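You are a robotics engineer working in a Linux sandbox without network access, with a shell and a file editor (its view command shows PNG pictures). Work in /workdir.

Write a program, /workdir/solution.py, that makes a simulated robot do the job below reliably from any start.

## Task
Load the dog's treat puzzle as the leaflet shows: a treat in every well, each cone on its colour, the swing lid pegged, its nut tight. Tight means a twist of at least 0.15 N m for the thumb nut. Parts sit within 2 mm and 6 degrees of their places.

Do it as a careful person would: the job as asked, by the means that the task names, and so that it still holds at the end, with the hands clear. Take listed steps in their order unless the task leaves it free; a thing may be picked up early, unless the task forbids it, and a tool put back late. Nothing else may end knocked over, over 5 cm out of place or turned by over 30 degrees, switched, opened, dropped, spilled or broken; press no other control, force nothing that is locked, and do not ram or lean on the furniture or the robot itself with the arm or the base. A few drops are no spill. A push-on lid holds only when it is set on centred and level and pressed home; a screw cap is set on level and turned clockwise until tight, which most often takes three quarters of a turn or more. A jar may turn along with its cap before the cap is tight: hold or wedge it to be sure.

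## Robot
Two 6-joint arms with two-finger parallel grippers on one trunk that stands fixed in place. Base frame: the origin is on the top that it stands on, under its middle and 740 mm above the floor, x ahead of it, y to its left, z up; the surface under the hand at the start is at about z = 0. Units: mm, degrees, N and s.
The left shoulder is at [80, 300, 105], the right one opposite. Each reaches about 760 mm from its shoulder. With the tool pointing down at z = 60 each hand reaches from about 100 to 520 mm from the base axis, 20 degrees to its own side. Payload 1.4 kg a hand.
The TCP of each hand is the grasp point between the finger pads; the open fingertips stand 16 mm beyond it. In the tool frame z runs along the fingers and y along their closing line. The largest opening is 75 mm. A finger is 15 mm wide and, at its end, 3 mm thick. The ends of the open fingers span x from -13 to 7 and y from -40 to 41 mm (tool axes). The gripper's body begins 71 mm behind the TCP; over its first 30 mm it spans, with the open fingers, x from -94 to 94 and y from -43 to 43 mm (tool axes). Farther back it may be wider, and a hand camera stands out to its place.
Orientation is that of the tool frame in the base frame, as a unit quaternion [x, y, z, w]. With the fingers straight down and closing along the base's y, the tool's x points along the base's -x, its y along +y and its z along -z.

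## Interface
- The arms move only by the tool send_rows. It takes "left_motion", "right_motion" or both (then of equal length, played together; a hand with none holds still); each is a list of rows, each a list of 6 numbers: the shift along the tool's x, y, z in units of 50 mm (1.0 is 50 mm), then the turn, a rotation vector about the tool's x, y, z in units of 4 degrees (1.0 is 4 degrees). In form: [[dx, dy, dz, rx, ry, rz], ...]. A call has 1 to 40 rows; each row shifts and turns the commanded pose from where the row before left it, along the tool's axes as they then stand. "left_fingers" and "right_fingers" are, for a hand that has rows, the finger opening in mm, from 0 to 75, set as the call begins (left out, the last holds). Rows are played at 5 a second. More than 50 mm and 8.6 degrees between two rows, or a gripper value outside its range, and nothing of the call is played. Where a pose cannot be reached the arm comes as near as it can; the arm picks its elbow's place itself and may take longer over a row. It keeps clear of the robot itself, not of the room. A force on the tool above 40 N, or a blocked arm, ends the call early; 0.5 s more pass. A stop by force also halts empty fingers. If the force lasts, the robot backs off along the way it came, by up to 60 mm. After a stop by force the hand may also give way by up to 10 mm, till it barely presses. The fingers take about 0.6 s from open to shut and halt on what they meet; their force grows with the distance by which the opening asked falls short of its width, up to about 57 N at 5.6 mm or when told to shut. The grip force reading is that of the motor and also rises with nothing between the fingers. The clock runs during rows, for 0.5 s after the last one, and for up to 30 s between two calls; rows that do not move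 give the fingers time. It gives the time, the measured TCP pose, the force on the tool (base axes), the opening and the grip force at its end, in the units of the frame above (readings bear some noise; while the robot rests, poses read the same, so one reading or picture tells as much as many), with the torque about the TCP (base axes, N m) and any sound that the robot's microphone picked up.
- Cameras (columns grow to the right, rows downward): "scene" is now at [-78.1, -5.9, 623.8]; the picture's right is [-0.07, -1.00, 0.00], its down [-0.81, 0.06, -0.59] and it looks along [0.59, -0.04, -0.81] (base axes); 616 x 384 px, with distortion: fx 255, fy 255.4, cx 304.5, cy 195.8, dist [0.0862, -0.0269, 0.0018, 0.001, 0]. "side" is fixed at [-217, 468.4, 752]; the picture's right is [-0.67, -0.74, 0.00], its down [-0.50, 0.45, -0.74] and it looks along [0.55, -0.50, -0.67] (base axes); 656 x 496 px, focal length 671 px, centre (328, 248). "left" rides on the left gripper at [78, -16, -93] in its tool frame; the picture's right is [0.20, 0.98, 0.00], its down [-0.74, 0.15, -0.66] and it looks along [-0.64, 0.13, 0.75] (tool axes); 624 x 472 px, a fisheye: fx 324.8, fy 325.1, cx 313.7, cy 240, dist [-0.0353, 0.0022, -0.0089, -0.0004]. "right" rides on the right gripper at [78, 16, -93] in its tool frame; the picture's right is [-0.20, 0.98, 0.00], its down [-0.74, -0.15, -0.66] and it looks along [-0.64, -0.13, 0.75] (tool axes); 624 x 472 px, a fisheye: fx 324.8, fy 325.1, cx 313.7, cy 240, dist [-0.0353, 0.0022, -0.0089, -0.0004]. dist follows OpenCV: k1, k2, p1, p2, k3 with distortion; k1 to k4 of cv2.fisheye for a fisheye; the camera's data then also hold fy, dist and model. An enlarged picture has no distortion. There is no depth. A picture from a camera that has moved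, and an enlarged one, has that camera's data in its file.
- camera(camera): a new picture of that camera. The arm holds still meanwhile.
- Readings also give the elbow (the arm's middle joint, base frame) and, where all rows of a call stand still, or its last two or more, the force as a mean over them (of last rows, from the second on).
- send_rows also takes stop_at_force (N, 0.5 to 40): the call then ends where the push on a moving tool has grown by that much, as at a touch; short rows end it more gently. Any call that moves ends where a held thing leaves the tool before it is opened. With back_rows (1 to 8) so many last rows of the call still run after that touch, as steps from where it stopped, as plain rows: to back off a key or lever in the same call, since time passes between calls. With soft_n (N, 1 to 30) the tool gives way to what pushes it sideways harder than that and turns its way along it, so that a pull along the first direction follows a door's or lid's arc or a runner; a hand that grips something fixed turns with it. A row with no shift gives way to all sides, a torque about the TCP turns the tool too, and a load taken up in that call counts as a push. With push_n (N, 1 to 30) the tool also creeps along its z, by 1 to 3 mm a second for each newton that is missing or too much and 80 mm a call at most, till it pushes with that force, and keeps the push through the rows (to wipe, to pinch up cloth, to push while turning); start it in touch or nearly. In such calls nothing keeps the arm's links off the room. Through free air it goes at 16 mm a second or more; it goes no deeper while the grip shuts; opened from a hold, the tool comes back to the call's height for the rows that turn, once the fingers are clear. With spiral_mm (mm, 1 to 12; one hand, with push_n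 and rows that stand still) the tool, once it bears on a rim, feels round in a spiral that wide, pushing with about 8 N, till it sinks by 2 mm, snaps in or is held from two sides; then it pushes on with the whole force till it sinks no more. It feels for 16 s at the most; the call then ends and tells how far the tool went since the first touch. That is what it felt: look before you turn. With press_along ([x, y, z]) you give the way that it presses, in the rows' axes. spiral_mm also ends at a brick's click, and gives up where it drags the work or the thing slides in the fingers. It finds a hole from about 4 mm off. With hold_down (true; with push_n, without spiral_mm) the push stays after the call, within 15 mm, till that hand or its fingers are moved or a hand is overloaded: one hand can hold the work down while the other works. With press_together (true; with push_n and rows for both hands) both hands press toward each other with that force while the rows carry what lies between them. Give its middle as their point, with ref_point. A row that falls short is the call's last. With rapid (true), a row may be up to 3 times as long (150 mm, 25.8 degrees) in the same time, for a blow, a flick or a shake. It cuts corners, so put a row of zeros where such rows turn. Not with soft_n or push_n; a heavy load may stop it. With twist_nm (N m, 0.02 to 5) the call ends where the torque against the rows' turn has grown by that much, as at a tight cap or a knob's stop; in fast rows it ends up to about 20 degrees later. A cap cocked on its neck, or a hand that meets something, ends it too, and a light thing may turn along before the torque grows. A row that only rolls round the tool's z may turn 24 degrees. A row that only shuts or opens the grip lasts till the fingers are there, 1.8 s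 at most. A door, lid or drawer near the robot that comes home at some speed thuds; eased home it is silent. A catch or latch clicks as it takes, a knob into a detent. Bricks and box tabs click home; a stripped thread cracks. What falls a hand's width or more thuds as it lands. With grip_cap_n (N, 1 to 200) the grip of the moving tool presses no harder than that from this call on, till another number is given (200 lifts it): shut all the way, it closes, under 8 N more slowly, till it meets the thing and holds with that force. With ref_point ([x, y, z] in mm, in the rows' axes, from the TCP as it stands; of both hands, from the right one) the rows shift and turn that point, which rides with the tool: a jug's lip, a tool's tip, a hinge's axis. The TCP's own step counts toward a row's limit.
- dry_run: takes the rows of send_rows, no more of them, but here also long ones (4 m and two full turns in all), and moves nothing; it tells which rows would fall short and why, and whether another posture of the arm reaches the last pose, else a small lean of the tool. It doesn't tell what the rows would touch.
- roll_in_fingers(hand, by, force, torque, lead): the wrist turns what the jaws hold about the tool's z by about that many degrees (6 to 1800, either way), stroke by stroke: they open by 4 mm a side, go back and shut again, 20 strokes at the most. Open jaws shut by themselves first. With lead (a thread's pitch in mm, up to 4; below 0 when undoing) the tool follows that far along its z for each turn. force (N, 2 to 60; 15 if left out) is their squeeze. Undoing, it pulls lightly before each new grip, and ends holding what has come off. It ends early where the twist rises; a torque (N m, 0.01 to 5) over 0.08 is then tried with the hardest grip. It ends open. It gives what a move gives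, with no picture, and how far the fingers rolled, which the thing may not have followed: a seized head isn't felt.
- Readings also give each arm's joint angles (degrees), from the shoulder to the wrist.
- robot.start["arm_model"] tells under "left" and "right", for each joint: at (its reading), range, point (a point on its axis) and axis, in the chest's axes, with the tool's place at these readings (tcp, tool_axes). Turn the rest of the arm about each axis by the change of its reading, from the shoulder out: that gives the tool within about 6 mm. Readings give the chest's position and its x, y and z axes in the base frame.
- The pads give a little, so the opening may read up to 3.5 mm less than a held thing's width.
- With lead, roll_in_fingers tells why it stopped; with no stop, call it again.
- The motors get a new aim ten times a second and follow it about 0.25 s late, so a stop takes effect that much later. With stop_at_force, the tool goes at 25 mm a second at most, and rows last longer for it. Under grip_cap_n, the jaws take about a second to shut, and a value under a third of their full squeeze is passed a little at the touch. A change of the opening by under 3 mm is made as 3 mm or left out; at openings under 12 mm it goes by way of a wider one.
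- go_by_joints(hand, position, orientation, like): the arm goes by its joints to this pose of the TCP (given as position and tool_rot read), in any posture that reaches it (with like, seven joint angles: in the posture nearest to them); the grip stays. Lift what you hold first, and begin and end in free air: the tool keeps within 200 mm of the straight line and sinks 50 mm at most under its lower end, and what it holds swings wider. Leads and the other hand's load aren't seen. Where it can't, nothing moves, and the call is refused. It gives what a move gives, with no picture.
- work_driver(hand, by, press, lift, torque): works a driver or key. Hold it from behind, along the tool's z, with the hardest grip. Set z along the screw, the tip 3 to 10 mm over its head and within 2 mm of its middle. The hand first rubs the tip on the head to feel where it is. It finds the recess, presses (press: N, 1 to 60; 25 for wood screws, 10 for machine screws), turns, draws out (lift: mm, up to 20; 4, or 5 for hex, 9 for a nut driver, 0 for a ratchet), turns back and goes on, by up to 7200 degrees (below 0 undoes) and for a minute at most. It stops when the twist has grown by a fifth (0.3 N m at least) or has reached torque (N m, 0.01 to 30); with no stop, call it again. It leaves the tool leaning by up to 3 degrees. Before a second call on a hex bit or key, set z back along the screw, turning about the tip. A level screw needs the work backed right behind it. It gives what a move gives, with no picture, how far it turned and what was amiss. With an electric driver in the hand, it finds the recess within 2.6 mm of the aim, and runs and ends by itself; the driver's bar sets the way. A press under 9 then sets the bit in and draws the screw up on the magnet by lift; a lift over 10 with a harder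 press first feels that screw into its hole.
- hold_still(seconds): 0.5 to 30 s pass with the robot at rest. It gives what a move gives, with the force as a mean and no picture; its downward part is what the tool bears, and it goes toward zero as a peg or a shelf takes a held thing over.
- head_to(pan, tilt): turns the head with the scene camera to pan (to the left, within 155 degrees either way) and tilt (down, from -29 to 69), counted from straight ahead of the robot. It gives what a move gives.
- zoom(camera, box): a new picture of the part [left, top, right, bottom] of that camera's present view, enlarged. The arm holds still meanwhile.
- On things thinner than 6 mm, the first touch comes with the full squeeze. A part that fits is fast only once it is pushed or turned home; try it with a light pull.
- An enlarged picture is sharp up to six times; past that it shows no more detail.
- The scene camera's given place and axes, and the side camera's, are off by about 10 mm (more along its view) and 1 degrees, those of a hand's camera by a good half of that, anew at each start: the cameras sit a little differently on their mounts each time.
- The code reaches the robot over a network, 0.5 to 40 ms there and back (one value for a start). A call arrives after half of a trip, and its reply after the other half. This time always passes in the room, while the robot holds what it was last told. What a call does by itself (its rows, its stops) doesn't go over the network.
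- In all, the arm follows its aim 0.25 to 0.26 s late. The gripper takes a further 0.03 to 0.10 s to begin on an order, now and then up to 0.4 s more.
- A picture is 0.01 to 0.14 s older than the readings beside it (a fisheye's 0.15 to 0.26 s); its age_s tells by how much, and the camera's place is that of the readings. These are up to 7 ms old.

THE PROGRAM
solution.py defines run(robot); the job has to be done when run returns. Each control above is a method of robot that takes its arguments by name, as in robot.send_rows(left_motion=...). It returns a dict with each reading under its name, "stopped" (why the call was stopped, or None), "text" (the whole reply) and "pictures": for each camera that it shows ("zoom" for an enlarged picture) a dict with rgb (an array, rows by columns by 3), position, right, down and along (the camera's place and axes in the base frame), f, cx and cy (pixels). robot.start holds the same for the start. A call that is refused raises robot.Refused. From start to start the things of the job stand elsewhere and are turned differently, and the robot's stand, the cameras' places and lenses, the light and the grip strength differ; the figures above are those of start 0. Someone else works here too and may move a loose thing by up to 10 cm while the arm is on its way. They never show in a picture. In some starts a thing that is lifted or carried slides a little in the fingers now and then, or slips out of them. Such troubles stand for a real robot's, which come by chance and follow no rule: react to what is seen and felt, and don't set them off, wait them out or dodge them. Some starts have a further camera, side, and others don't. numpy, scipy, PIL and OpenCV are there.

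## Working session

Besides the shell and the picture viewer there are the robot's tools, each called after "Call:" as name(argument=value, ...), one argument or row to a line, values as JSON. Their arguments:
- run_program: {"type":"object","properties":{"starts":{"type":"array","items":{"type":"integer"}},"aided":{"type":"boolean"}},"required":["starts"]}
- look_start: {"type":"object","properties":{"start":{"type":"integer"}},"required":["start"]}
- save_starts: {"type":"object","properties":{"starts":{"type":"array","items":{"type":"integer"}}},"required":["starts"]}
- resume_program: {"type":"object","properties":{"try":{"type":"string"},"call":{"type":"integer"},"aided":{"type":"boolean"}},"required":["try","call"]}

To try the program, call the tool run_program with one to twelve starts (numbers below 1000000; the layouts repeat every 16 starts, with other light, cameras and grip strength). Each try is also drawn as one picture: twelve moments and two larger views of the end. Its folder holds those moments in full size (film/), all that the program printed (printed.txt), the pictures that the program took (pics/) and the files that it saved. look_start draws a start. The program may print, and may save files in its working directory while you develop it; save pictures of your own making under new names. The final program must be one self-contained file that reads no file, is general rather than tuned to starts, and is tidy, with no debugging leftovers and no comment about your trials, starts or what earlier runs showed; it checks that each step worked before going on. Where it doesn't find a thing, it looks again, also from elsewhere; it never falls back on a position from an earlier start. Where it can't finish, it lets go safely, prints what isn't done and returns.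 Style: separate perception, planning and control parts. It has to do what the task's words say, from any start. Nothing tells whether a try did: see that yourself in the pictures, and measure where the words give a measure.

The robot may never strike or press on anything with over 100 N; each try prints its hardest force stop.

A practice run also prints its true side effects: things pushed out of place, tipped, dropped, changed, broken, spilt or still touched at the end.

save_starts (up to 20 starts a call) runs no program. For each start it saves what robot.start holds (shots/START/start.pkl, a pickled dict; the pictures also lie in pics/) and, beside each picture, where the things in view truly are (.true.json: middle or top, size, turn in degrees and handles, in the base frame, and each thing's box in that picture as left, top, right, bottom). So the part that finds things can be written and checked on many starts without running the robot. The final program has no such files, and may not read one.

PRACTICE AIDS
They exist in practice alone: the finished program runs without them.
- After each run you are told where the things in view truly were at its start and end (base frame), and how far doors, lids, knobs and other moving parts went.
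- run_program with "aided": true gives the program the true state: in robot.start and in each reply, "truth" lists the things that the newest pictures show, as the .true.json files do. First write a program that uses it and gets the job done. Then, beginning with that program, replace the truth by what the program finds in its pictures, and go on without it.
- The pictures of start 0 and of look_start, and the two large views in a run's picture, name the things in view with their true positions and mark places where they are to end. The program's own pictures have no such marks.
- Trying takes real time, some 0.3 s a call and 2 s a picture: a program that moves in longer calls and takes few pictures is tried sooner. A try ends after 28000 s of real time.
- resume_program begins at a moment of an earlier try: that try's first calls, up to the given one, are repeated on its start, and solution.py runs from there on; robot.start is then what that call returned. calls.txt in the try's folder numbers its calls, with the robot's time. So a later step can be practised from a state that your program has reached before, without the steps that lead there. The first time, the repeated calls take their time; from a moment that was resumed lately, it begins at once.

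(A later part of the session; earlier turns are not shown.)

```bash
cd /workdir && ls && wc -l prog/*.py && cat prog/a_geometry.py prog/b_puzzle.py
```

```text
build.sh
dev.py
devtail.py
ed.py
exp
montage.py
pics
prog
prog_v1
runs
shapes.py
shots
solution.py
src
start0
tmp
trace.txt
  116 prog/a_geometry.py
  129 prog/b_puzzle.py
  417 prog/c_perception.py
  376 prog/d_planning.py
  194 prog/e_control.py
  300 prog/f_job.py
 1532 total
"""Loads the dog's treat puzzle: treats, swing lid, pegs, spacer, thumb nut and cones, in the leaflet's order."""
from dataclasses import dataclass, field, replace
from functools import partial

import cv2
import numpy as np
from scipy.ndimage import gaussian_filter1d
from scipy.spatial.transform import Rotation

# ======================================================================================================================
# Geometry. Poses are 4 x 4 matrices; lengths are in mm and angles in degrees.
# ======================================================================================================================

UP = np.array([0.0, 0.0, 1.0])


def turn(vector):
    """The pose, or stack of poses, that turns about the origin by a rotation vector."""
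    vector = np.asarray(vector, float)
    out = np.tile(np.eye(4), vector.shape[:-1] + (1, 1))
    out[..., :3, :3] = Rotation.from_rotvec(vector.reshape(-1, 3), degrees=True).as_matrix().reshape(out[..., :3, :3].shape)
    return out


def about(axis, angle):
    return turn(np.multiply.outer(angle, np.eye(3)["xyz".index(axis)]))


def shift(*vector):
    vector = np.asarray(vector[0] if len(vector) == 1 else vector, float)
    out = np.tile(np.eye(4), vector.shape[:-1] + (1, 1))
    out[..., :3, 3] = vector
    return out


def pose_of(axes, position):
    out = shift(position)
    out[:3, :3] = Rotation.from_matrix(np.asarray(axes, float).T).as_matrix()
    return out


def nudge(six):
    return shift(six[:3]) @ turn(six[3:6])


def moved(pose, six):
    """The pose shifted, and turned about its own origin, along the axes that it is given in."""
    out = turn(six[3:6]) @ pose
    out[:3, 3] = pose[:3, 3] + six[:3]
    return out


def rotation_of(pose):
    return Rotation.from_matrix(pose[..., :3, :3]).as_rotvec(degrees=True)


def gap(target, pose):
    """The six numbers with which moved() takes the pose to the target."""
    return np.r_[target[:3, 3] - pose[:3, 3], rotation_of(target[:3, :3] @ pose[:3, :3].T)]


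def between(first, last, count):
    return np.array([moved(first, gap(last, first) * k / count) for k in range(1, count + 1)])


def inv(pose):
    return np.linalg.inv(pose)


def apply(pose, points):
    return np.asarray(points, float) @ np.swapaxes(pose[..., :3, :3], -1, -2) + (
        pose[:3, 3] if pose.ndim == 2 else pose[..., None, :3, 3])


def yaw_of(pose):
    return np.degrees(np.arctan2(pose[1, 0], pose[0, 0]))


def lean_of(pose):
    return np.degrees(np.arccos(np.clip(pose[2, 2], -1, 1)))


def norm(vectors):
    return np.linalg.norm(vectors, axis=-1)


def unit(vectors):
    return vectors / (norm(vectors)[..., None] + 1e-12)


def distance_to(points, start, end):
    """From a line segment."""
    along = np.clip((points - start) @ (end - start) / norm(end - start) ** 2, 0, 1)
    return norm(points - start - along[..., None] * (end - start))


def wrap(angle, period=360):
    return (angle + period / 2) % period - period / 2


def ramp(x, zero, one):
    return np.clip((x - zero) / (one - zero), 0, 1)


def solve(residuals, spread, scale=None, start=0.0, rounds=5):
    """Least squares, each unknown expected within its spread of zero; residuals far beyond scale are ignored."""
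    prior = np.diag(1 / np.asarray(spread, float) ** 2)
    x = np.zeros(len(prior)) + start
    for _ in range(rounds):
        r = residuals(x)
        jacobian = np.stack([(residuals(x + step) - r) / 1e-3 for step in 1e-3 * np.eye(len(x))], 1)
        weight = np.ones(len(r)) if scale is None else 1 / (scale * (1 + (r / scale) ** 2)) ** 2
        x -= np.linalg.solve(jacobian.T @ (jacobian * weight[:, None]) + prior, jacobian.T @ (weight * r) + prior @ x)
    return x, residuals(x)


# ======================================================================================================================
# The puzzle. A part's origin is the middle of its foot; the board's is the middle of its top.
# ======================================================================================================================

BOARD_SIZE, BOARD_TOP = (244.0, 156.0), 32.0
RINGS = {"red": (-75.0, -40.0), "yellow": (0.0, -40.0), "green": (75.0, -40.0)}
WELLS = (*RINGS.values(), (-48.0, 36.0), (48.0, 36.0))
WELL_RADIUS, WELL_DEPTH = 17.3, 24.0
STUD, STUD_HEIGHT, THREAD_PITCH = (0.0, 36.0), 33.0, 1.5
PEG_HOLES = ((-90.0, 36.0), (90.0, 36.0))
PEG_SHANK, CONE_SPIGOT = 24.0, 7.5
TRAY_SIZE, TRAY_FLOOR, TRAY_RIM = (260.0, 240.0), 4.0, 12.0
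LEAFLET_WIDTH = 400.0


def lathed(profile, sides=48, phase=0.0):
    angles = (np.arange(sides) + phase) * 2 * np.pi / sides
    return np.vstack([np.c_[r * np.cos(angles), r * np.sin(angles), np.full(sides, z)] for r, z in profile])


def slab(length, width, corner, profile):
    """A rounded rectangle; the profile gives the inset at each height."""
    points = lathed([(corner - inset, z) for inset, z in profile], phase=0.5)
    points += np.sign(points) * [length / 2 - corner, width / 2 - corner, 0]
    return np.vstack([points, *(points[::3] * [share, 1, 1] for share in (0.2, 0.6))])


@dataclass(frozen=True, eq=False)
class Kind:
    name: str
    colour: str
    solids: tuple           # corners of its convex pieces, the body first
    circles: tuple = ()     # (x, y, z, radius, what lies inside) on its flat top; below 0: what lies outside
    height: float = 0.0
    width: float = 0.0      # between the fingers
    waist: float = 0.0      # height of the middle of the band that the fingers hold
    grip: float = 0.0       # height of the fingertips when they come from above
    squeeze: float = 25.0   # N
    period: float = 0.0     # turn after which it offers the fingers the same faces; 0 if it is round
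    rests: tuple = (0,)     # leans at which it can come to rest

    @property
    def points(self):
        return np.vstack(self.solids)

    @property
    def body(self):
        """The kind without the shank or spigot that is out of sight when it stands in a hole."""
        return self if self.period else replace(self, solids=self.solids[:1])

    def resting(self, lean):
        """Its pose at a lean, with its middle over the origin of the floor."""
        pose = about("y", lean) @ shift(0, 0, -self.height / 2)
        return shift(0, 0, -apply(pose, self.points)[:, 2].min()) @ pose


BOARD = Kind("board", "blue", (slab(*BOARD_SIZE, 24.5, [(2, -30), (0.2, -28.2), (0.2, -1.8), (2, 0)]),), (
    *((x, y, 0, radius, colour) for colour, (x, y) in RINGS.items() for radius in (27.46, -23.25)),
    *((x, y, 0, WELL_RADIUS, "hole") for x, y in WELLS),
    *((x, y, 0, 6.4, "hole") for x, y in PEG_HOLES)))
TREAT = Kind("treat", "brown", (lathed([(11.4, 0), (12.4, 1.5), (12.4, 13.5), (11.4, 15)]),),
             height=15, width=25, waist=7.5, grip=4.5, squeeze=5, rests=(0, 90))
LID = Kind("swing lid", "orange", (slab(220, 45, 11.5, [(0.5, 0), (0, 0.5), (0, 10.5), (0.5, 11)]),),
           ((-90, 0, 11, 7.0, "hole"), (0, 0, 11, 5.6, "hole"), (90, 0, 11, 7.0, "hole")),
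           height=11, width=45, waist=5.5, grip=2.5, squeeze=35, period=180)
PEG = Kind("peg", "purple", (lathed([(11, PEG_SHANK), (11, 37.7), (8, 42)]), lathed([(4.5, 0), (5.9, 2), (5.9, PEG_SHANK)])),
           height=42, width=22, waist=31, grip=26, rests=(0, 90))
SPACER = Kind("spacer", "black", (lathed([(16, 0), (16, 10)]),), height=10, width=32, waist=5, grip=2.5, rests=(0, 90))
NUT = Kind("thumb nut", "teal",
           (lathed([(20, 6), (20, 16)], 8, 0.5), lathed([(18.4, 16), (16, 21)], 8, 0.5), lathed([(12, 0), (12, 6)])),
           height=21, width=37, waist=11, grip=4, period=45, rests=(0, 90, 180))
CONES = {colour: Kind(colour + " cone", colour,
                      (lathed([(22, CONE_SPIGOT), (21.6, 23), (19.5, 37.7), (12, 39.2), (4, 40)]),
                       lathed([(15, 0), (16.5, 1.5), (16.5, CONE_SPIGOT)])),
                      height=40, width=43, waist=19, grip=12, rests=(0, 90, 180)) for colour in RINGS}
PARTS = (TREAT, LID, PEG, SPACER, NUT, *CONES.values())


def levelled(board):
    return shift(*board[:2, 3], BOARD_TOP) @ about("z", yaw_of(board))


def aligned(kind, pose, like):
    """The same pose of a part, turned within its symmetry to be nearest to another."""
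    turned = inv(pose) @ like
    angle = np.degrees(np.arctan2(turned[1, 0] - turned[0, 1], turned[0, 0] + turned[1, 1]))
    return pose @ about("z", angle - wrap(angle, kind.period) if kind.period else angle)


@dataclass(eq=False)
class Thing:
    kind: Kind
    pose: np.ndarray
    doubt: float = 0.0      # counts against taking it

    @property
    def middle(self):
        return apply(self.pose, UP * self.kind.height / 2)

    @property
    def points(self):
        return apply(self.pose, self.kind.points)


@dataclass(eq=False)
class Place:
    """Where a part belongs, in the frame of the board."""
    kind: Kind
    xy: tuple
    seat: float         # height of the part's foot when it is home
    entry: float        # and where it may first touch on its way there
    release: float      # and where the fingers let go
    filled: bool = False

    def pose(self, board, z=None):
        return board @ shift(*self.xy, self.seat if z is None else z)


def leaflet_steps():
    """The places to be filled, step by step as the leaflet shows them."""
    lid, spacer = LID.height, LID.height + SPACER.height
    return [[Place(TREAT, xy, -WELL_DEPTH, 0, 1 - TREAT.grip) for xy in WELLS],
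            [Place(LID, STUD, 0, STUD_HEIGHT, 0)],
            [Place(PEG, xy, lid - PEG_SHANK, lid, lid - PEG_SHANK) for xy in PEG_HOLES],
            [Place(SPACER, STUD, lid, STUD_HEIGHT, lid)],
            [Place(NUT, STUD, spacer, STUD_HEIGHT, spacer)],
            [Place(CONES[colour], xy, -CONE_SPIGOT, 0, -CONE_SPIGOT) for colour, xy in RINGS.items()]]
```

```bash
cd /workdir && cat prog/c_perception.py
```

```text
# ======================================================================================================================
# Perception
# ======================================================================================================================

# hue, its tolerance, the least saturation and the usual one
COLOURS = {"blue": (212, 16, 0.22, 0.55), "red": (2, 11, 0.33, 0.75), "yellow": (46, 11, 0.48, 0.85),
           "green": (125, 32, 0.2, 0.62), "brown": (25, 7, 0.44, 0.6), "orange": (24, 9, 0.55, 0.87),
           "purple": (270, 28, 0.25, 0.62), "teal": (180, 14, 0.3, 0.78)}
CONTRASTS = {"red": (1, 0, -1), "yellow": (0.7, 0.3, -1), "green": (0, 1, -1)}
SAMPLE = 0.5        # pixels between the samples across an edge

# How far a fit may stray from its guess: along x, y and z, and about them
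UNKNOWN = (20, 20, 20, 4, 4, 10)
ON_LEVEL = (20, 20, 1.0, 0.15, 0.15, 10)
SQUARE = (20, 20, 1.5, 0.2, 0.2, 30)
LEANING = (20, 20, 4, 8, 8, 30)
GRIPPED = (1.5, 0.5, 1.0, 0.5, 1.0, 1.5)
SLID = (6, 1, 6, 2, 12, 4)


class View:
    """A picture with its lens and its camera's pose."""

    def __init__(self, picture):
        self.image = np.asarray(picture["rgb"], np.float32)
        self.focal = np.array([picture["f"], picture.get("fy", picture["f"])], float)
        self.centre = np.array([picture["cx"], picture["cy"]]) - 0.5
        self.fisheye = picture.get("model") == "fisheye"
        self.distortion = picture.get("dist")
        self.pose = pose_of([picture["right"], picture["down"], picture["along"]], picture["position"])
        self.size = np.array(self.image.shape[1::-1])

    @property
    def eye(self):
        return self.pose[:3, 3]

    def _bend(self, xy):
        if self.distortion is None:
            return xy
        if self.fisheye:
            square = np.minimum(norm(xy), 1.45)[..., None] ** 2
            return xy * np.polyval([*self.distortion[3::-1], 1], square)
        k1, k2, p1, p2, k3 = self.distortion
        square = np.minimum(norm(xy) ** 2, 3)[..., None]
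        return xy * np.polyval([k3, k2, k1, 1], square) + square * [p2, p1] + 2 * xy * (xy @ [p2, p1])[..., None]

    def pixels(self, points):
        local = (np.asarray(points, float) - self.eye) @ self.pose[:3, :3]
        if self.fisheye:
            xy = unit(local[..., :2]) * np.arctan2(norm(local[..., :2]), local[..., 2])[..., None]
        else:
            xy = np.clip(local[..., :2] / np.maximum(local[..., 2:], 1e-6), -9, 9)
        return self._bend(xy) * self.focal + self.centre

    def rays(self, pixels):
        bent = (np.asarray(pixels, float) - self.centre) / self.focal
        xy = bent.copy()
        for _ in range(15):
            xy += 0.8 * (bent - self._bend(xy))
        depth = np.ones_like(xy[..., :1])
        if self.fisheye:
            xy, depth = unit(xy) * np.sin(norm(xy))[..., None], np.cos(norm(xy))[..., None]
        return unit(np.concatenate([xy, depth], -1)) @ self.pose[:3, :3].T

    def on_level(self, pixels, z):
        rays = self.rays(pixels)
        return self.eye + rays * ((z - self.eye[2]) / np.minimum(rays[..., 2:], -1e-3))

    def scale(self, point):
        """Pixels per mm at a point."""
        return self.focal[0] / norm(point - self.eye)

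    def inside(self, pixels, border=5):
        return np.all((pixels > border) & (pixels < self.size - 1 - border), -1)

    def sample(self, pixels):
        at = pixels.astype(np.float32)
        return cv2.remap(self.image, at[..., 0], at[..., 1], cv2.INTER_LINEAR)

    def cover(self, solids, grow=0):
        """The mask of what convex solids cover, grown by so many pixels."""
        mask = np.zeros(self.image.shape[:2], np.uint8)
        for solid in solids:
            cv2.fillConvexPoly(mask, cv2.convexHull(np.round(self.pixels(solid)).astype(np.int32)), 1)
        return cv2.dilate(mask, np.ones((2 * grow + 1,) * 2, np.uint8)) > 0


def hsv(rgb):
    return np.moveaxis(cv2.cvtColor(np.asarray(rgb, np.float32) / 255, cv2.COLOR_RGB2HSV), -1, 0)


def likeness(rgb, colour):
    """From 0 to 1, how much each pixel is of that colour."""
    hue, saturation, value = hsv(rgb)
    if colour == "black":
        return ramp(value, 0.3, 0.2) * ramp(value * saturation, 0.1, 0.06)
    middle, width, least, _ = COLOURS[colour]
    return (ramp(abs(wrap(hue - middle)), width + 3, width - 3) * ramp(saturation, least - 0.05, least + 0.05)
            * ramp(value, 0.04, 0.09))


# ---------------------------------------------------------------------------------------------- models fitted to edges

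def ahead(rows, pixels):
    return np.roll(rows, -round(pixels / SAMPLE), axis=1)


def slope(rows):
    return gaussian_filter1d(rows, 0.85 / SAMPLE, axis=1, order=1) / SAMPLE


def outline_strength(rows, colour):
    """How steep and how credible an edge from the colour out to anything else is, along each row of pixels."""
    if colour == "black":
        steep = slope(rows).mean(2)
        return steep, steep / (rows.mean(2) + 15) / 0.04, ramp(np.ptp(ahead(rows, -3), axis=2), 30, 18)
    hue, saturation, value = hsv(gaussian_filter1d(rows, 0.8 / SAMPLE, axis=1))
    middle, _, _, usual = COLOURS[colour]
    off = abs(saturation * value / (value + 0.02) * np.exp(1j * np.radians(hue - middle)) / usual - 1)
    steep = norm(slope(rows))
    inner, outer = ahead(off, -2.5), ahead(off, 2.5)
    outermost = 0.4 + 0.6 * ramp(off[:, -4:].mean(1, keepdims=True) - outer, 0.3, 0.1)
    return steep, steep / (rows.mean(2) + 25) / 0.04, ramp(outer - inner, 0.05, 0.2) * ramp(inner, 1.1, 0.85) * outermost


def circle_strength(rows, colour, feature):
    """The same for an edge from a hole or a printed ring out to a top of the colour."""
    like = likeness(rows, colour)
    bright = rows[..., 2 if colour == "blue" else 0]
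    if feature == "hole":
        steep, inner = slope(bright), like if colour == "blue" else np.ones_like(like)
    else:
        steep, inner = -slope(rows @ np.float32(CONTRASTS[feature])), np.maximum(likeness(rows, feature), 0.6 * (1 - like))
    return steep, steep / (ahead(bright, 2.5) + 10) / 0.05, ahead(like, 2.5) * ahead(inner, -2)


def find_edges(view, pixels, normals, reach, strength):
    """How far along each normal the best edge lies, and whether there is one."""
    steps = np.arange(-reach - 4, reach + 4.01, SAMPLE)
    line = pixels[:, None] + normals[:, None] * steps[:, None]
    across = normals[:, None, ::-1] * [-0.8, 0.8]
    steep, contrast, gate = strength(sum(view.sample(line + k * across) for k in (-1, 0, 1)) / 3)
    before, after = ahead(steep, -SAMPLE), ahead(steep, SAMPLE)
    score = np.minimum(contrast, 1 + 0.03 * contrast) * gate * ((steep >= before) & (steep > after))
    score = score * (abs(steps) <= reach) * (1 - 0.4 * abs(steps) / reach)
    best = np.arange(len(pixels)), score.argmax(1)
    between = 0.5 * (before - after)[best] / np.minimum((before - 2 * steep + after)[best], -1e-6)
    return steps[best[1]] + SAMPLE * np.clip(between, -1, 1), score[best] > 0.3


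def outline(view, pose, solids):
    """Points on the outline of convex solids, each with a neighbour along it and one toward the inside."""
    eye, corners = apply(inv(pose), view.eye), np.vstack(solids)
    forward = unit(np.clip(eye, corners.min(0), corners.max(0)) - eye)
    right = unit(np.cross(np.eye(3)[abs(forward).argmin()], forward))

    def flat(points):
        local = (points - eye) @ np.array([right, np.cross(forward, right), forward]).T
        return np.float32(1000 * local[:, :2] / np.maximum(local[:, 2:], 1))

    hulls = [solid[cv2.convexHull(flat(solid), returnPoints=False).ravel()] for solid in solids]
    out = []
    for hull in hulls:
        loop = np.vstack([hull, hull[:1]])
        run = np.r_[0, np.cumsum(norm(np.diff(loop, axis=0)))]
        count = int(11 * np.sqrt(run[-1]))
        at = (np.arange(count) + 0.5) / count * run[-1]
        edge = np.searchsorted(run, at) - 1
        along = loop[edge + 1] - loop[edge]
        points = loop[edge] + along * ((at - run[edge]) / np.diff(run)[edge])[:, None]
        free = np.ones(count, bool)
        for other in (flat(other) for other in hulls if other is not hull):
            free &= [cv2.pointPolygonTest(other, point.tolist(), True) < -2 for point in flat(points)]
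        out.append(np.stack([points, points + 0.1 * unit(along), points + 0.02 * (hull.mean(0) - points)])[:, free])
    return np.concatenate(out, 1)


def circle(x, y, z, radius):
    """The same three sets of points for a circle; with a radius below 0 its outside counts as the inside."""
    out = lathed([(1, 0)], int(20 + abs(radius)))
    points = out * abs(radius) + [x, y, z]
    return np.stack([points, points + 0.1 * np.cross(UP, out), points - 0.1 * np.sign(radius) * out])


def match_edges(view, kind, pose, reach, hidden=None):
    """Model points with the pixel and normal of the edge found for each, and how many were looked for."""
    groups = [(circle(*where), partial(circle_strength, colour=kind.colour, feature=feature))
              for *where, feature in kind.circles]
    groups.append((outline(view, pose, kind.solids), partial(outline_strength, colour=kind.colour)))
    found, sought = [np.zeros((0, 7))], 0
    for points, strength in groups:
        pixels, along, inward = view.pixels(apply(pose, points))
        normals = unit((along - pixels)[:, ::-1] * [1, -1])
        normals *= np.sign(np.sum(normals * (pixels - inward), 1))[:, None]
        seen = view.inside(pixels)
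        if hidden is not None:
            seen[seen] = ~hidden[tuple(np.round(pixels[seen]).astype(int).T[::-1])]
        if seen.any():
            offset, there = find_edges(view, pixels[seen], normals[seen], reach, strength)
            found.append(np.c_[points[0, seen], pixels[seen] + offset[:, None] * normals[seen], normals[seen]][there])
            sought += seen.sum()
    return np.vstack(found), sought


@dataclass
class Fit:
    pose: np.ndarray
    edges: int      # edge points that agree with the pose
    share: float    # their share of those looked for

    @property
    def merit(self):
        return self.share * np.sqrt(self.edges)


def fit(view, kind, guess, spread, reach, hidden=None, pivot=None):
    """Moves a model from the guess onto the picture's edges, looking for them up to reach mm away.

    The spreads hold for shifts along and turns about the axes of the pivot, by default the table's at its middle."""
    pivot = shift(Thing(kind, guess).middle) if pivot is None else pivot
    scale = view.scale(pivot[:3, 3])
    local, x = inv(pivot) @ guess, np.zeros(6)
    finest = max(2.5, 0.5 * scale)
    widest = max(finest, reach * scale)
    for reach in np.geomspace(widest, finest, 3 + int(1.5 * np.log2(widest / finest))):
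        found, sought = match_edges(view, kind, pivot @ nudge(x) @ local, reach, hidden)

        def misses(x):
            return np.sum((view.pixels(apply(pivot @ nudge(x) @ local, found[:, :3])) - found[:, 3:5]) * found[:, 5:], 1)

        x, left = solve(misses, spread, scale=0.4 * reach, start=x, rounds=4)
    edges = int(np.sum(abs(left) < max(0.8, 0.25 * scale)))
    return Fit(pivot @ nudge(x) @ local, edges, edges / max(sought, 1))


def best_fit(view, kind, trials, hidden=None, pivot=None):
    """The pose from the best of the trials (guess, spread, reach); a later one has to be clearly better."""
    best = Fit(None, 0, 0.0)
    for trial in trials:
        result = fit(view, kind, *trial, hidden, pivot)
        best = result if result.merit > 1.1 * best.merit else best
        if best.share > 0.9 and best.edges >= 40:
            break
    return best.pose if best.share >= 0.55 and best.edges >= 25 else None


# ------------------------------------------------------------------------------------------------ searching the table

class Plan:
    """A picture as seen from above on one level, within a box (x from, x to, y from, y to)."""
    CELL = 2.5

    def __init__(self, view, box, z):
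        self.z = z
        self.x, self.y = np.meshgrid(np.arange(*box[:2], self.CELL), np.arange(*box[2:], self.CELL), indexing="ij")
        pixels = view.pixels(np.dstack([self.x, self.y, np.full_like(self.x, z)]))
        self.image, self.seen = view.sample(pixels), view.inside(pixels)

    def within(self, pose, size):
        local = apply(inv(pose), np.dstack([self.x, self.y, self.x * 0]))
        return np.all(abs(local[..., :2]) < np.divide(size, 2), -1)

    def search(self, layers, template, radius, yaws, allowed=True):
        """The pose at which template(u, v), one weight for each layer, scores best."""
        half = int(radius / self.CELL)
        grid = np.dstack(np.mgrid[-half:half + 1, -half:half + 1]) * self.CELL
        layers = [np.pad(np.float32(layer * self.seen), half) for layer in layers]
        best = None, -np.inf
        for yaw in yaws:
            weights = template(*np.moveaxis(grid @ about("z", yaw)[:2, :2], -1, 0))
            score = sum(cv2.matchTemplate(layer, np.float32(weight), cv2.TM_CCORR) for layer, weight in zip(layers, weights))
            at = np.unravel_index(np.where(allowed, score, -np.inf).argmax(), score.shape)
            if score[at] > best[1]:
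                best = shift(self.x[at], self.y[at], self.z) @ about("z", yaw), score[at]
        return best[0]


def search_board(view, box):
    plan = Plan(view, box, BOARD_TOP)
    blue, brightness = likeness(plan.image, "blue"), plan.image[..., 2]
    holes = blue * ramp(brightness / (cv2.morphologyEx(brightness, cv2.MORPH_CLOSE, np.ones((17, 17))) + 1), 0.8, 0.55)
    pale = (1 - blue) * ramp(plan.image[..., 0], 50, 90) * ramp(np.ptp(plan.image, axis=2) / (plan.image.max(2) + 1), 0.5, 0.4)

    def template(u, v):
        top = (abs(u) < BOARD_SIZE[0] / 2) & (abs(v) < BOARD_SIZE[1] / 2)
        wells = sum(np.hypot(u - x, v - y) < WELL_RADIUS for x, y in WELLS)
        lid = (abs(u) < 110) & (abs(v - STUD[1]) < 22)
        return [0.15 * top, -0.25 * top, wells, 0.3 * lid,
                *(5.0 * (abs(np.hypot(u - x, v - y) - 25.5) < 3.5) for x, y in RINGS.values())]

    layers = [blue, pale, holes, likeness(plan.image, "orange"), *(likeness(plan.image, colour) for colour in RINGS)]
    return plan.search([cv2.GaussianBlur(layer, (0, 0), 1) for layer in layers], template, 148, np.arange(0, 360, 6))


def search_furniture(view, box, board):
    """The middle of the leaflet's foot, its x pointing away from the robot, and the two trays."""
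    plan = Plan(view, box, TRAY_RIM / 2)
    light = cv2.GaussianBlur(np.log(plan.image.mean(2) + 15), (0, 0), 0.7)
    along_x, along_y = np.gradient(light)
    clear = ~plan.within(board @ shift(0, 0, -BOARD_TOP), np.add(BOARD_SIZE, 30))
    busy = ramp(np.hypot(along_x, along_y), 0.01, 0.06) * clear
    ink = clear * ramp(cv2.morphologyEx(light, cv2.MORPH_BLACKHAT, np.ones((9, 9))), 0.1, 0.4)
    pictured = clear * likeness(plan.image, "blue")

    def sheet(u, v):
        wide = abs(v) < LEAFLET_WIDTH / 2
        return [10.0 * wide * (abs(u) < 3), wide * (u > 10) * (u < 150) - 1.0 * wide * (u < 0) * (u > -25),
                wide * (u > 15) * (u < 130) * 0.5 - 2.0 * wide * (u < 5) * (u > -100)]

    leaflet = plan.search([ramp(along_x, 0.005, 0.04) * clear, ink, pictured], sheet, 250, np.arange(-20, 21, 2),
                          (plan.x > board[0, 3]) & (abs(plan.y) < 400))
    busy *= ~plan.within(leaflet @ shift(250, 0, 0), (510, LEAFLET_WIDTH + 150))

    def rim(u, v):
        out = np.maximum(abs(u) - TRAY_SIZE[0] / 2, abs(v) - TRAY_SIZE[1] / 2)
        return [1.0 * (abs(out + 2) < 4) - 0.5 * (abs(abs(out + 2) - 13) < 4)]

    trays = []
    for _ in range(2):
        trays.append(plan.search([busy], rim, 200, np.arange(0, 180, 2), (plan.x > 150) & (plan.x < 520)))
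        busy *= ~plan.within(trays[-1], np.add(TRAY_SIZE, 10))
    return leaflet, trays


def find_parts(view, kind, level):
    """For each patch with a kind's colour and size: the resting poses that may explain it, each with its agreement.

    level(point) is the height of the floor there."""
    mask = np.uint8(likeness(cv2.GaussianBlur(view.image, (0, 0), 1), kind.colour) > 0.5)
    _, labels, patches, centres = cv2.connectedComponentsWithStats(cv2.morphologyEx(mask, cv2.MORPH_OPEN, np.ones((3, 3))))
    found = []
    for label, (left, top, wide, high, area) in enumerate(patches):
        if label == 0 or area < 25 or not view.inside(np.array([[left, top], [left + wide, top + high]]), 0).all():
            continue
        rows, columns = np.nonzero(labels[top:top + high, left:left + wide] == label)
        hull = cv2.convexHull(np.float32(np.c_[columns + left, rows + top]))
        spanned, floor = cv2.contourArea(hull) + 1, level(view.on_level(centres[label], kind.waist))
        if not 8 < np.ptp(view.on_level(hull[:, 0], floor + kind.waist), axis=0).max() < 2 * np.ptp(kind.points):
            continue
        readings = []
        for lean in kind.rests:
            rest, points = kind.resting(lean), (kind if lean else kind.body).points
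            footprint = view.on_level(hull[:, 0], floor + apply(rest, points)[:, 2].mean())
            (x, y), (length, width), yaw = cv2.minAreaRect(np.float32(footprint[:, :2]))
            for spin in range(0, 360, 30) if lean == 90 else [yaw if length > width else yaw + 90]:
                pose = shift(x, y, floor) @ about("z", spin) @ rest
                expected = cv2.convexHull(np.float32(view.pixels(apply(pose, points))))
                overlap = cv2.intersectConvexConvex(expected, hull)[0]
                agreement = overlap / (spanned + cv2.contourArea(expected) - overlap) * min(1, area / spanned)
                readings.append((agreement - 0.1 * bool(lean), pose))
        readings.sort(key=lambda reading: -reading[0])
        if readings[0][0] > 0.4:
            found.append(readings)
    return found


def locate_board(view, guess, spread, hidden=False, cargo=()):
    """The board's pose, near the guess or else up to 150 mm from it; the cargo is the solids that stand on it."""
    def attempt(pose, reach):
        return fit(view, BOARD, pose, spread, reach, view.cover([apply(pose, solid) for solid in cargo], 3) | hidden)

    best = attempt(guess, 6)
    if best.share < 0.65 or best.edges < 80:
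        x, y = guess[:2, 3]
        elsewhere = attempt(attempt(search_board(view, (x - 290, x + 290, y - 290, y + 290)), 10).pose, 3)
        best = max(best, attempt(best.pose, 3), elsewhere, key=lambda result: result.merit)
    return best.pose if best.share >= 0.45 and best.edges >= 60 else None


def locate_resting(view, kind, guesses, hidden):
    """A part that rests squarely in one of the guessed poses, or else leans on something."""
    if kind is NUT:
        guesses = [about_own_upright(guess, angle) for guess in guesses for angle in (0, 15, -15)]
    trials = [(guess, spread, 6) for spread in (SQUARE, LEANING) for guess in guesses]
    return best_fit(view, kind.body if kind is PEG and lean_of(guesses[0]) < 30 else kind, trials, hidden)


def about_own_upright(pose, angle):
    return moved(pose, np.r_[np.zeros(5), angle])


def locate_held(view, kind, guess, pinch, hidden):
    """A part between the fingers; it may have slid along them or swung about the pinch."""
    slides = [(0, 0, 0), (0, 5, 0), (5, 0, 0), (-5, 0, 0), (0, 0, 14), (0, 0, -14)]
    trials = [(pinch @ nudge([x, 0, z, 0, swing, 0]) @ inv(pinch) @ guess, SLID, 5) for x, z, swing in slides]
    return best_fit(view, kind, [(guess, GRIPPED, 2.5), *trials], hidden, pinch)


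def locate_placed(view, place, board, hidden):
    """A part in or on top of its place."""
    kind, guess = place.kind, place.pose(board)
    if kind is TREAT:
        hidden = hidden | ~view.cover([apply(place.pose(board, 0), lathed([(WELL_RADIUS - 1, 0)]))])
    guesses = [guess @ about("z", angle) for angle in ((0, 15, -15) if kind is NUT else [0])]
    trials = [(shift(0, 0, z) @ guess, spread, 5)
              for z, spread in ((0, SQUARE), (0, LEANING), (7, LEANING), (14, LEANING)) for guess in guesses]
    return best_fit(view, kind.body, trials, hidden)


def find_fingertips(views, mount):
    """The pixels of the open fingertips, from pictures of one hand camera with different backgrounds."""
    brightest = np.max([cv2.GaussianBlur(view.image.max(2), (0, 0), 0.6) for view in views], 0)
    tool, fine, half = views[0].pose @ inv(mount), 4, 48
    tips = []
    for side in (-1, 1):
        guess, beyond = views[0].pixels(apply(tool, [[0, side * 38.5, 16], [0, side * 38.5, 17]]))
        outward, corner = unit(beyond - guess), np.round(guess).astype(int) - half
        patch = brightest[corner[1]:corner[1] + 2 * half, corner[0]:corner[0] + 2 * half]
        patch = cv2.resize(patch, None, fx=fine, fy=fine, interpolation=cv2.INTER_CUBIC)
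        _, labels, sizes, _ = cv2.connectedComponentsWithStats(np.uint8(patch < np.percentile(patch, [4, 75]).mean()))
        finger = (np.argwhere(labels == 1 + sizes[1:, 4].argmax())[:, ::-1] + 0.5) / fine - 0.5 + corner
        end = np.sort(finger @ outward)[-6:].mean()
        middle = finger[finger @ outward > end - 3].mean(0)
        tips.append(middle + outward * (end - middle @ outward))
    return np.array(tips)
```

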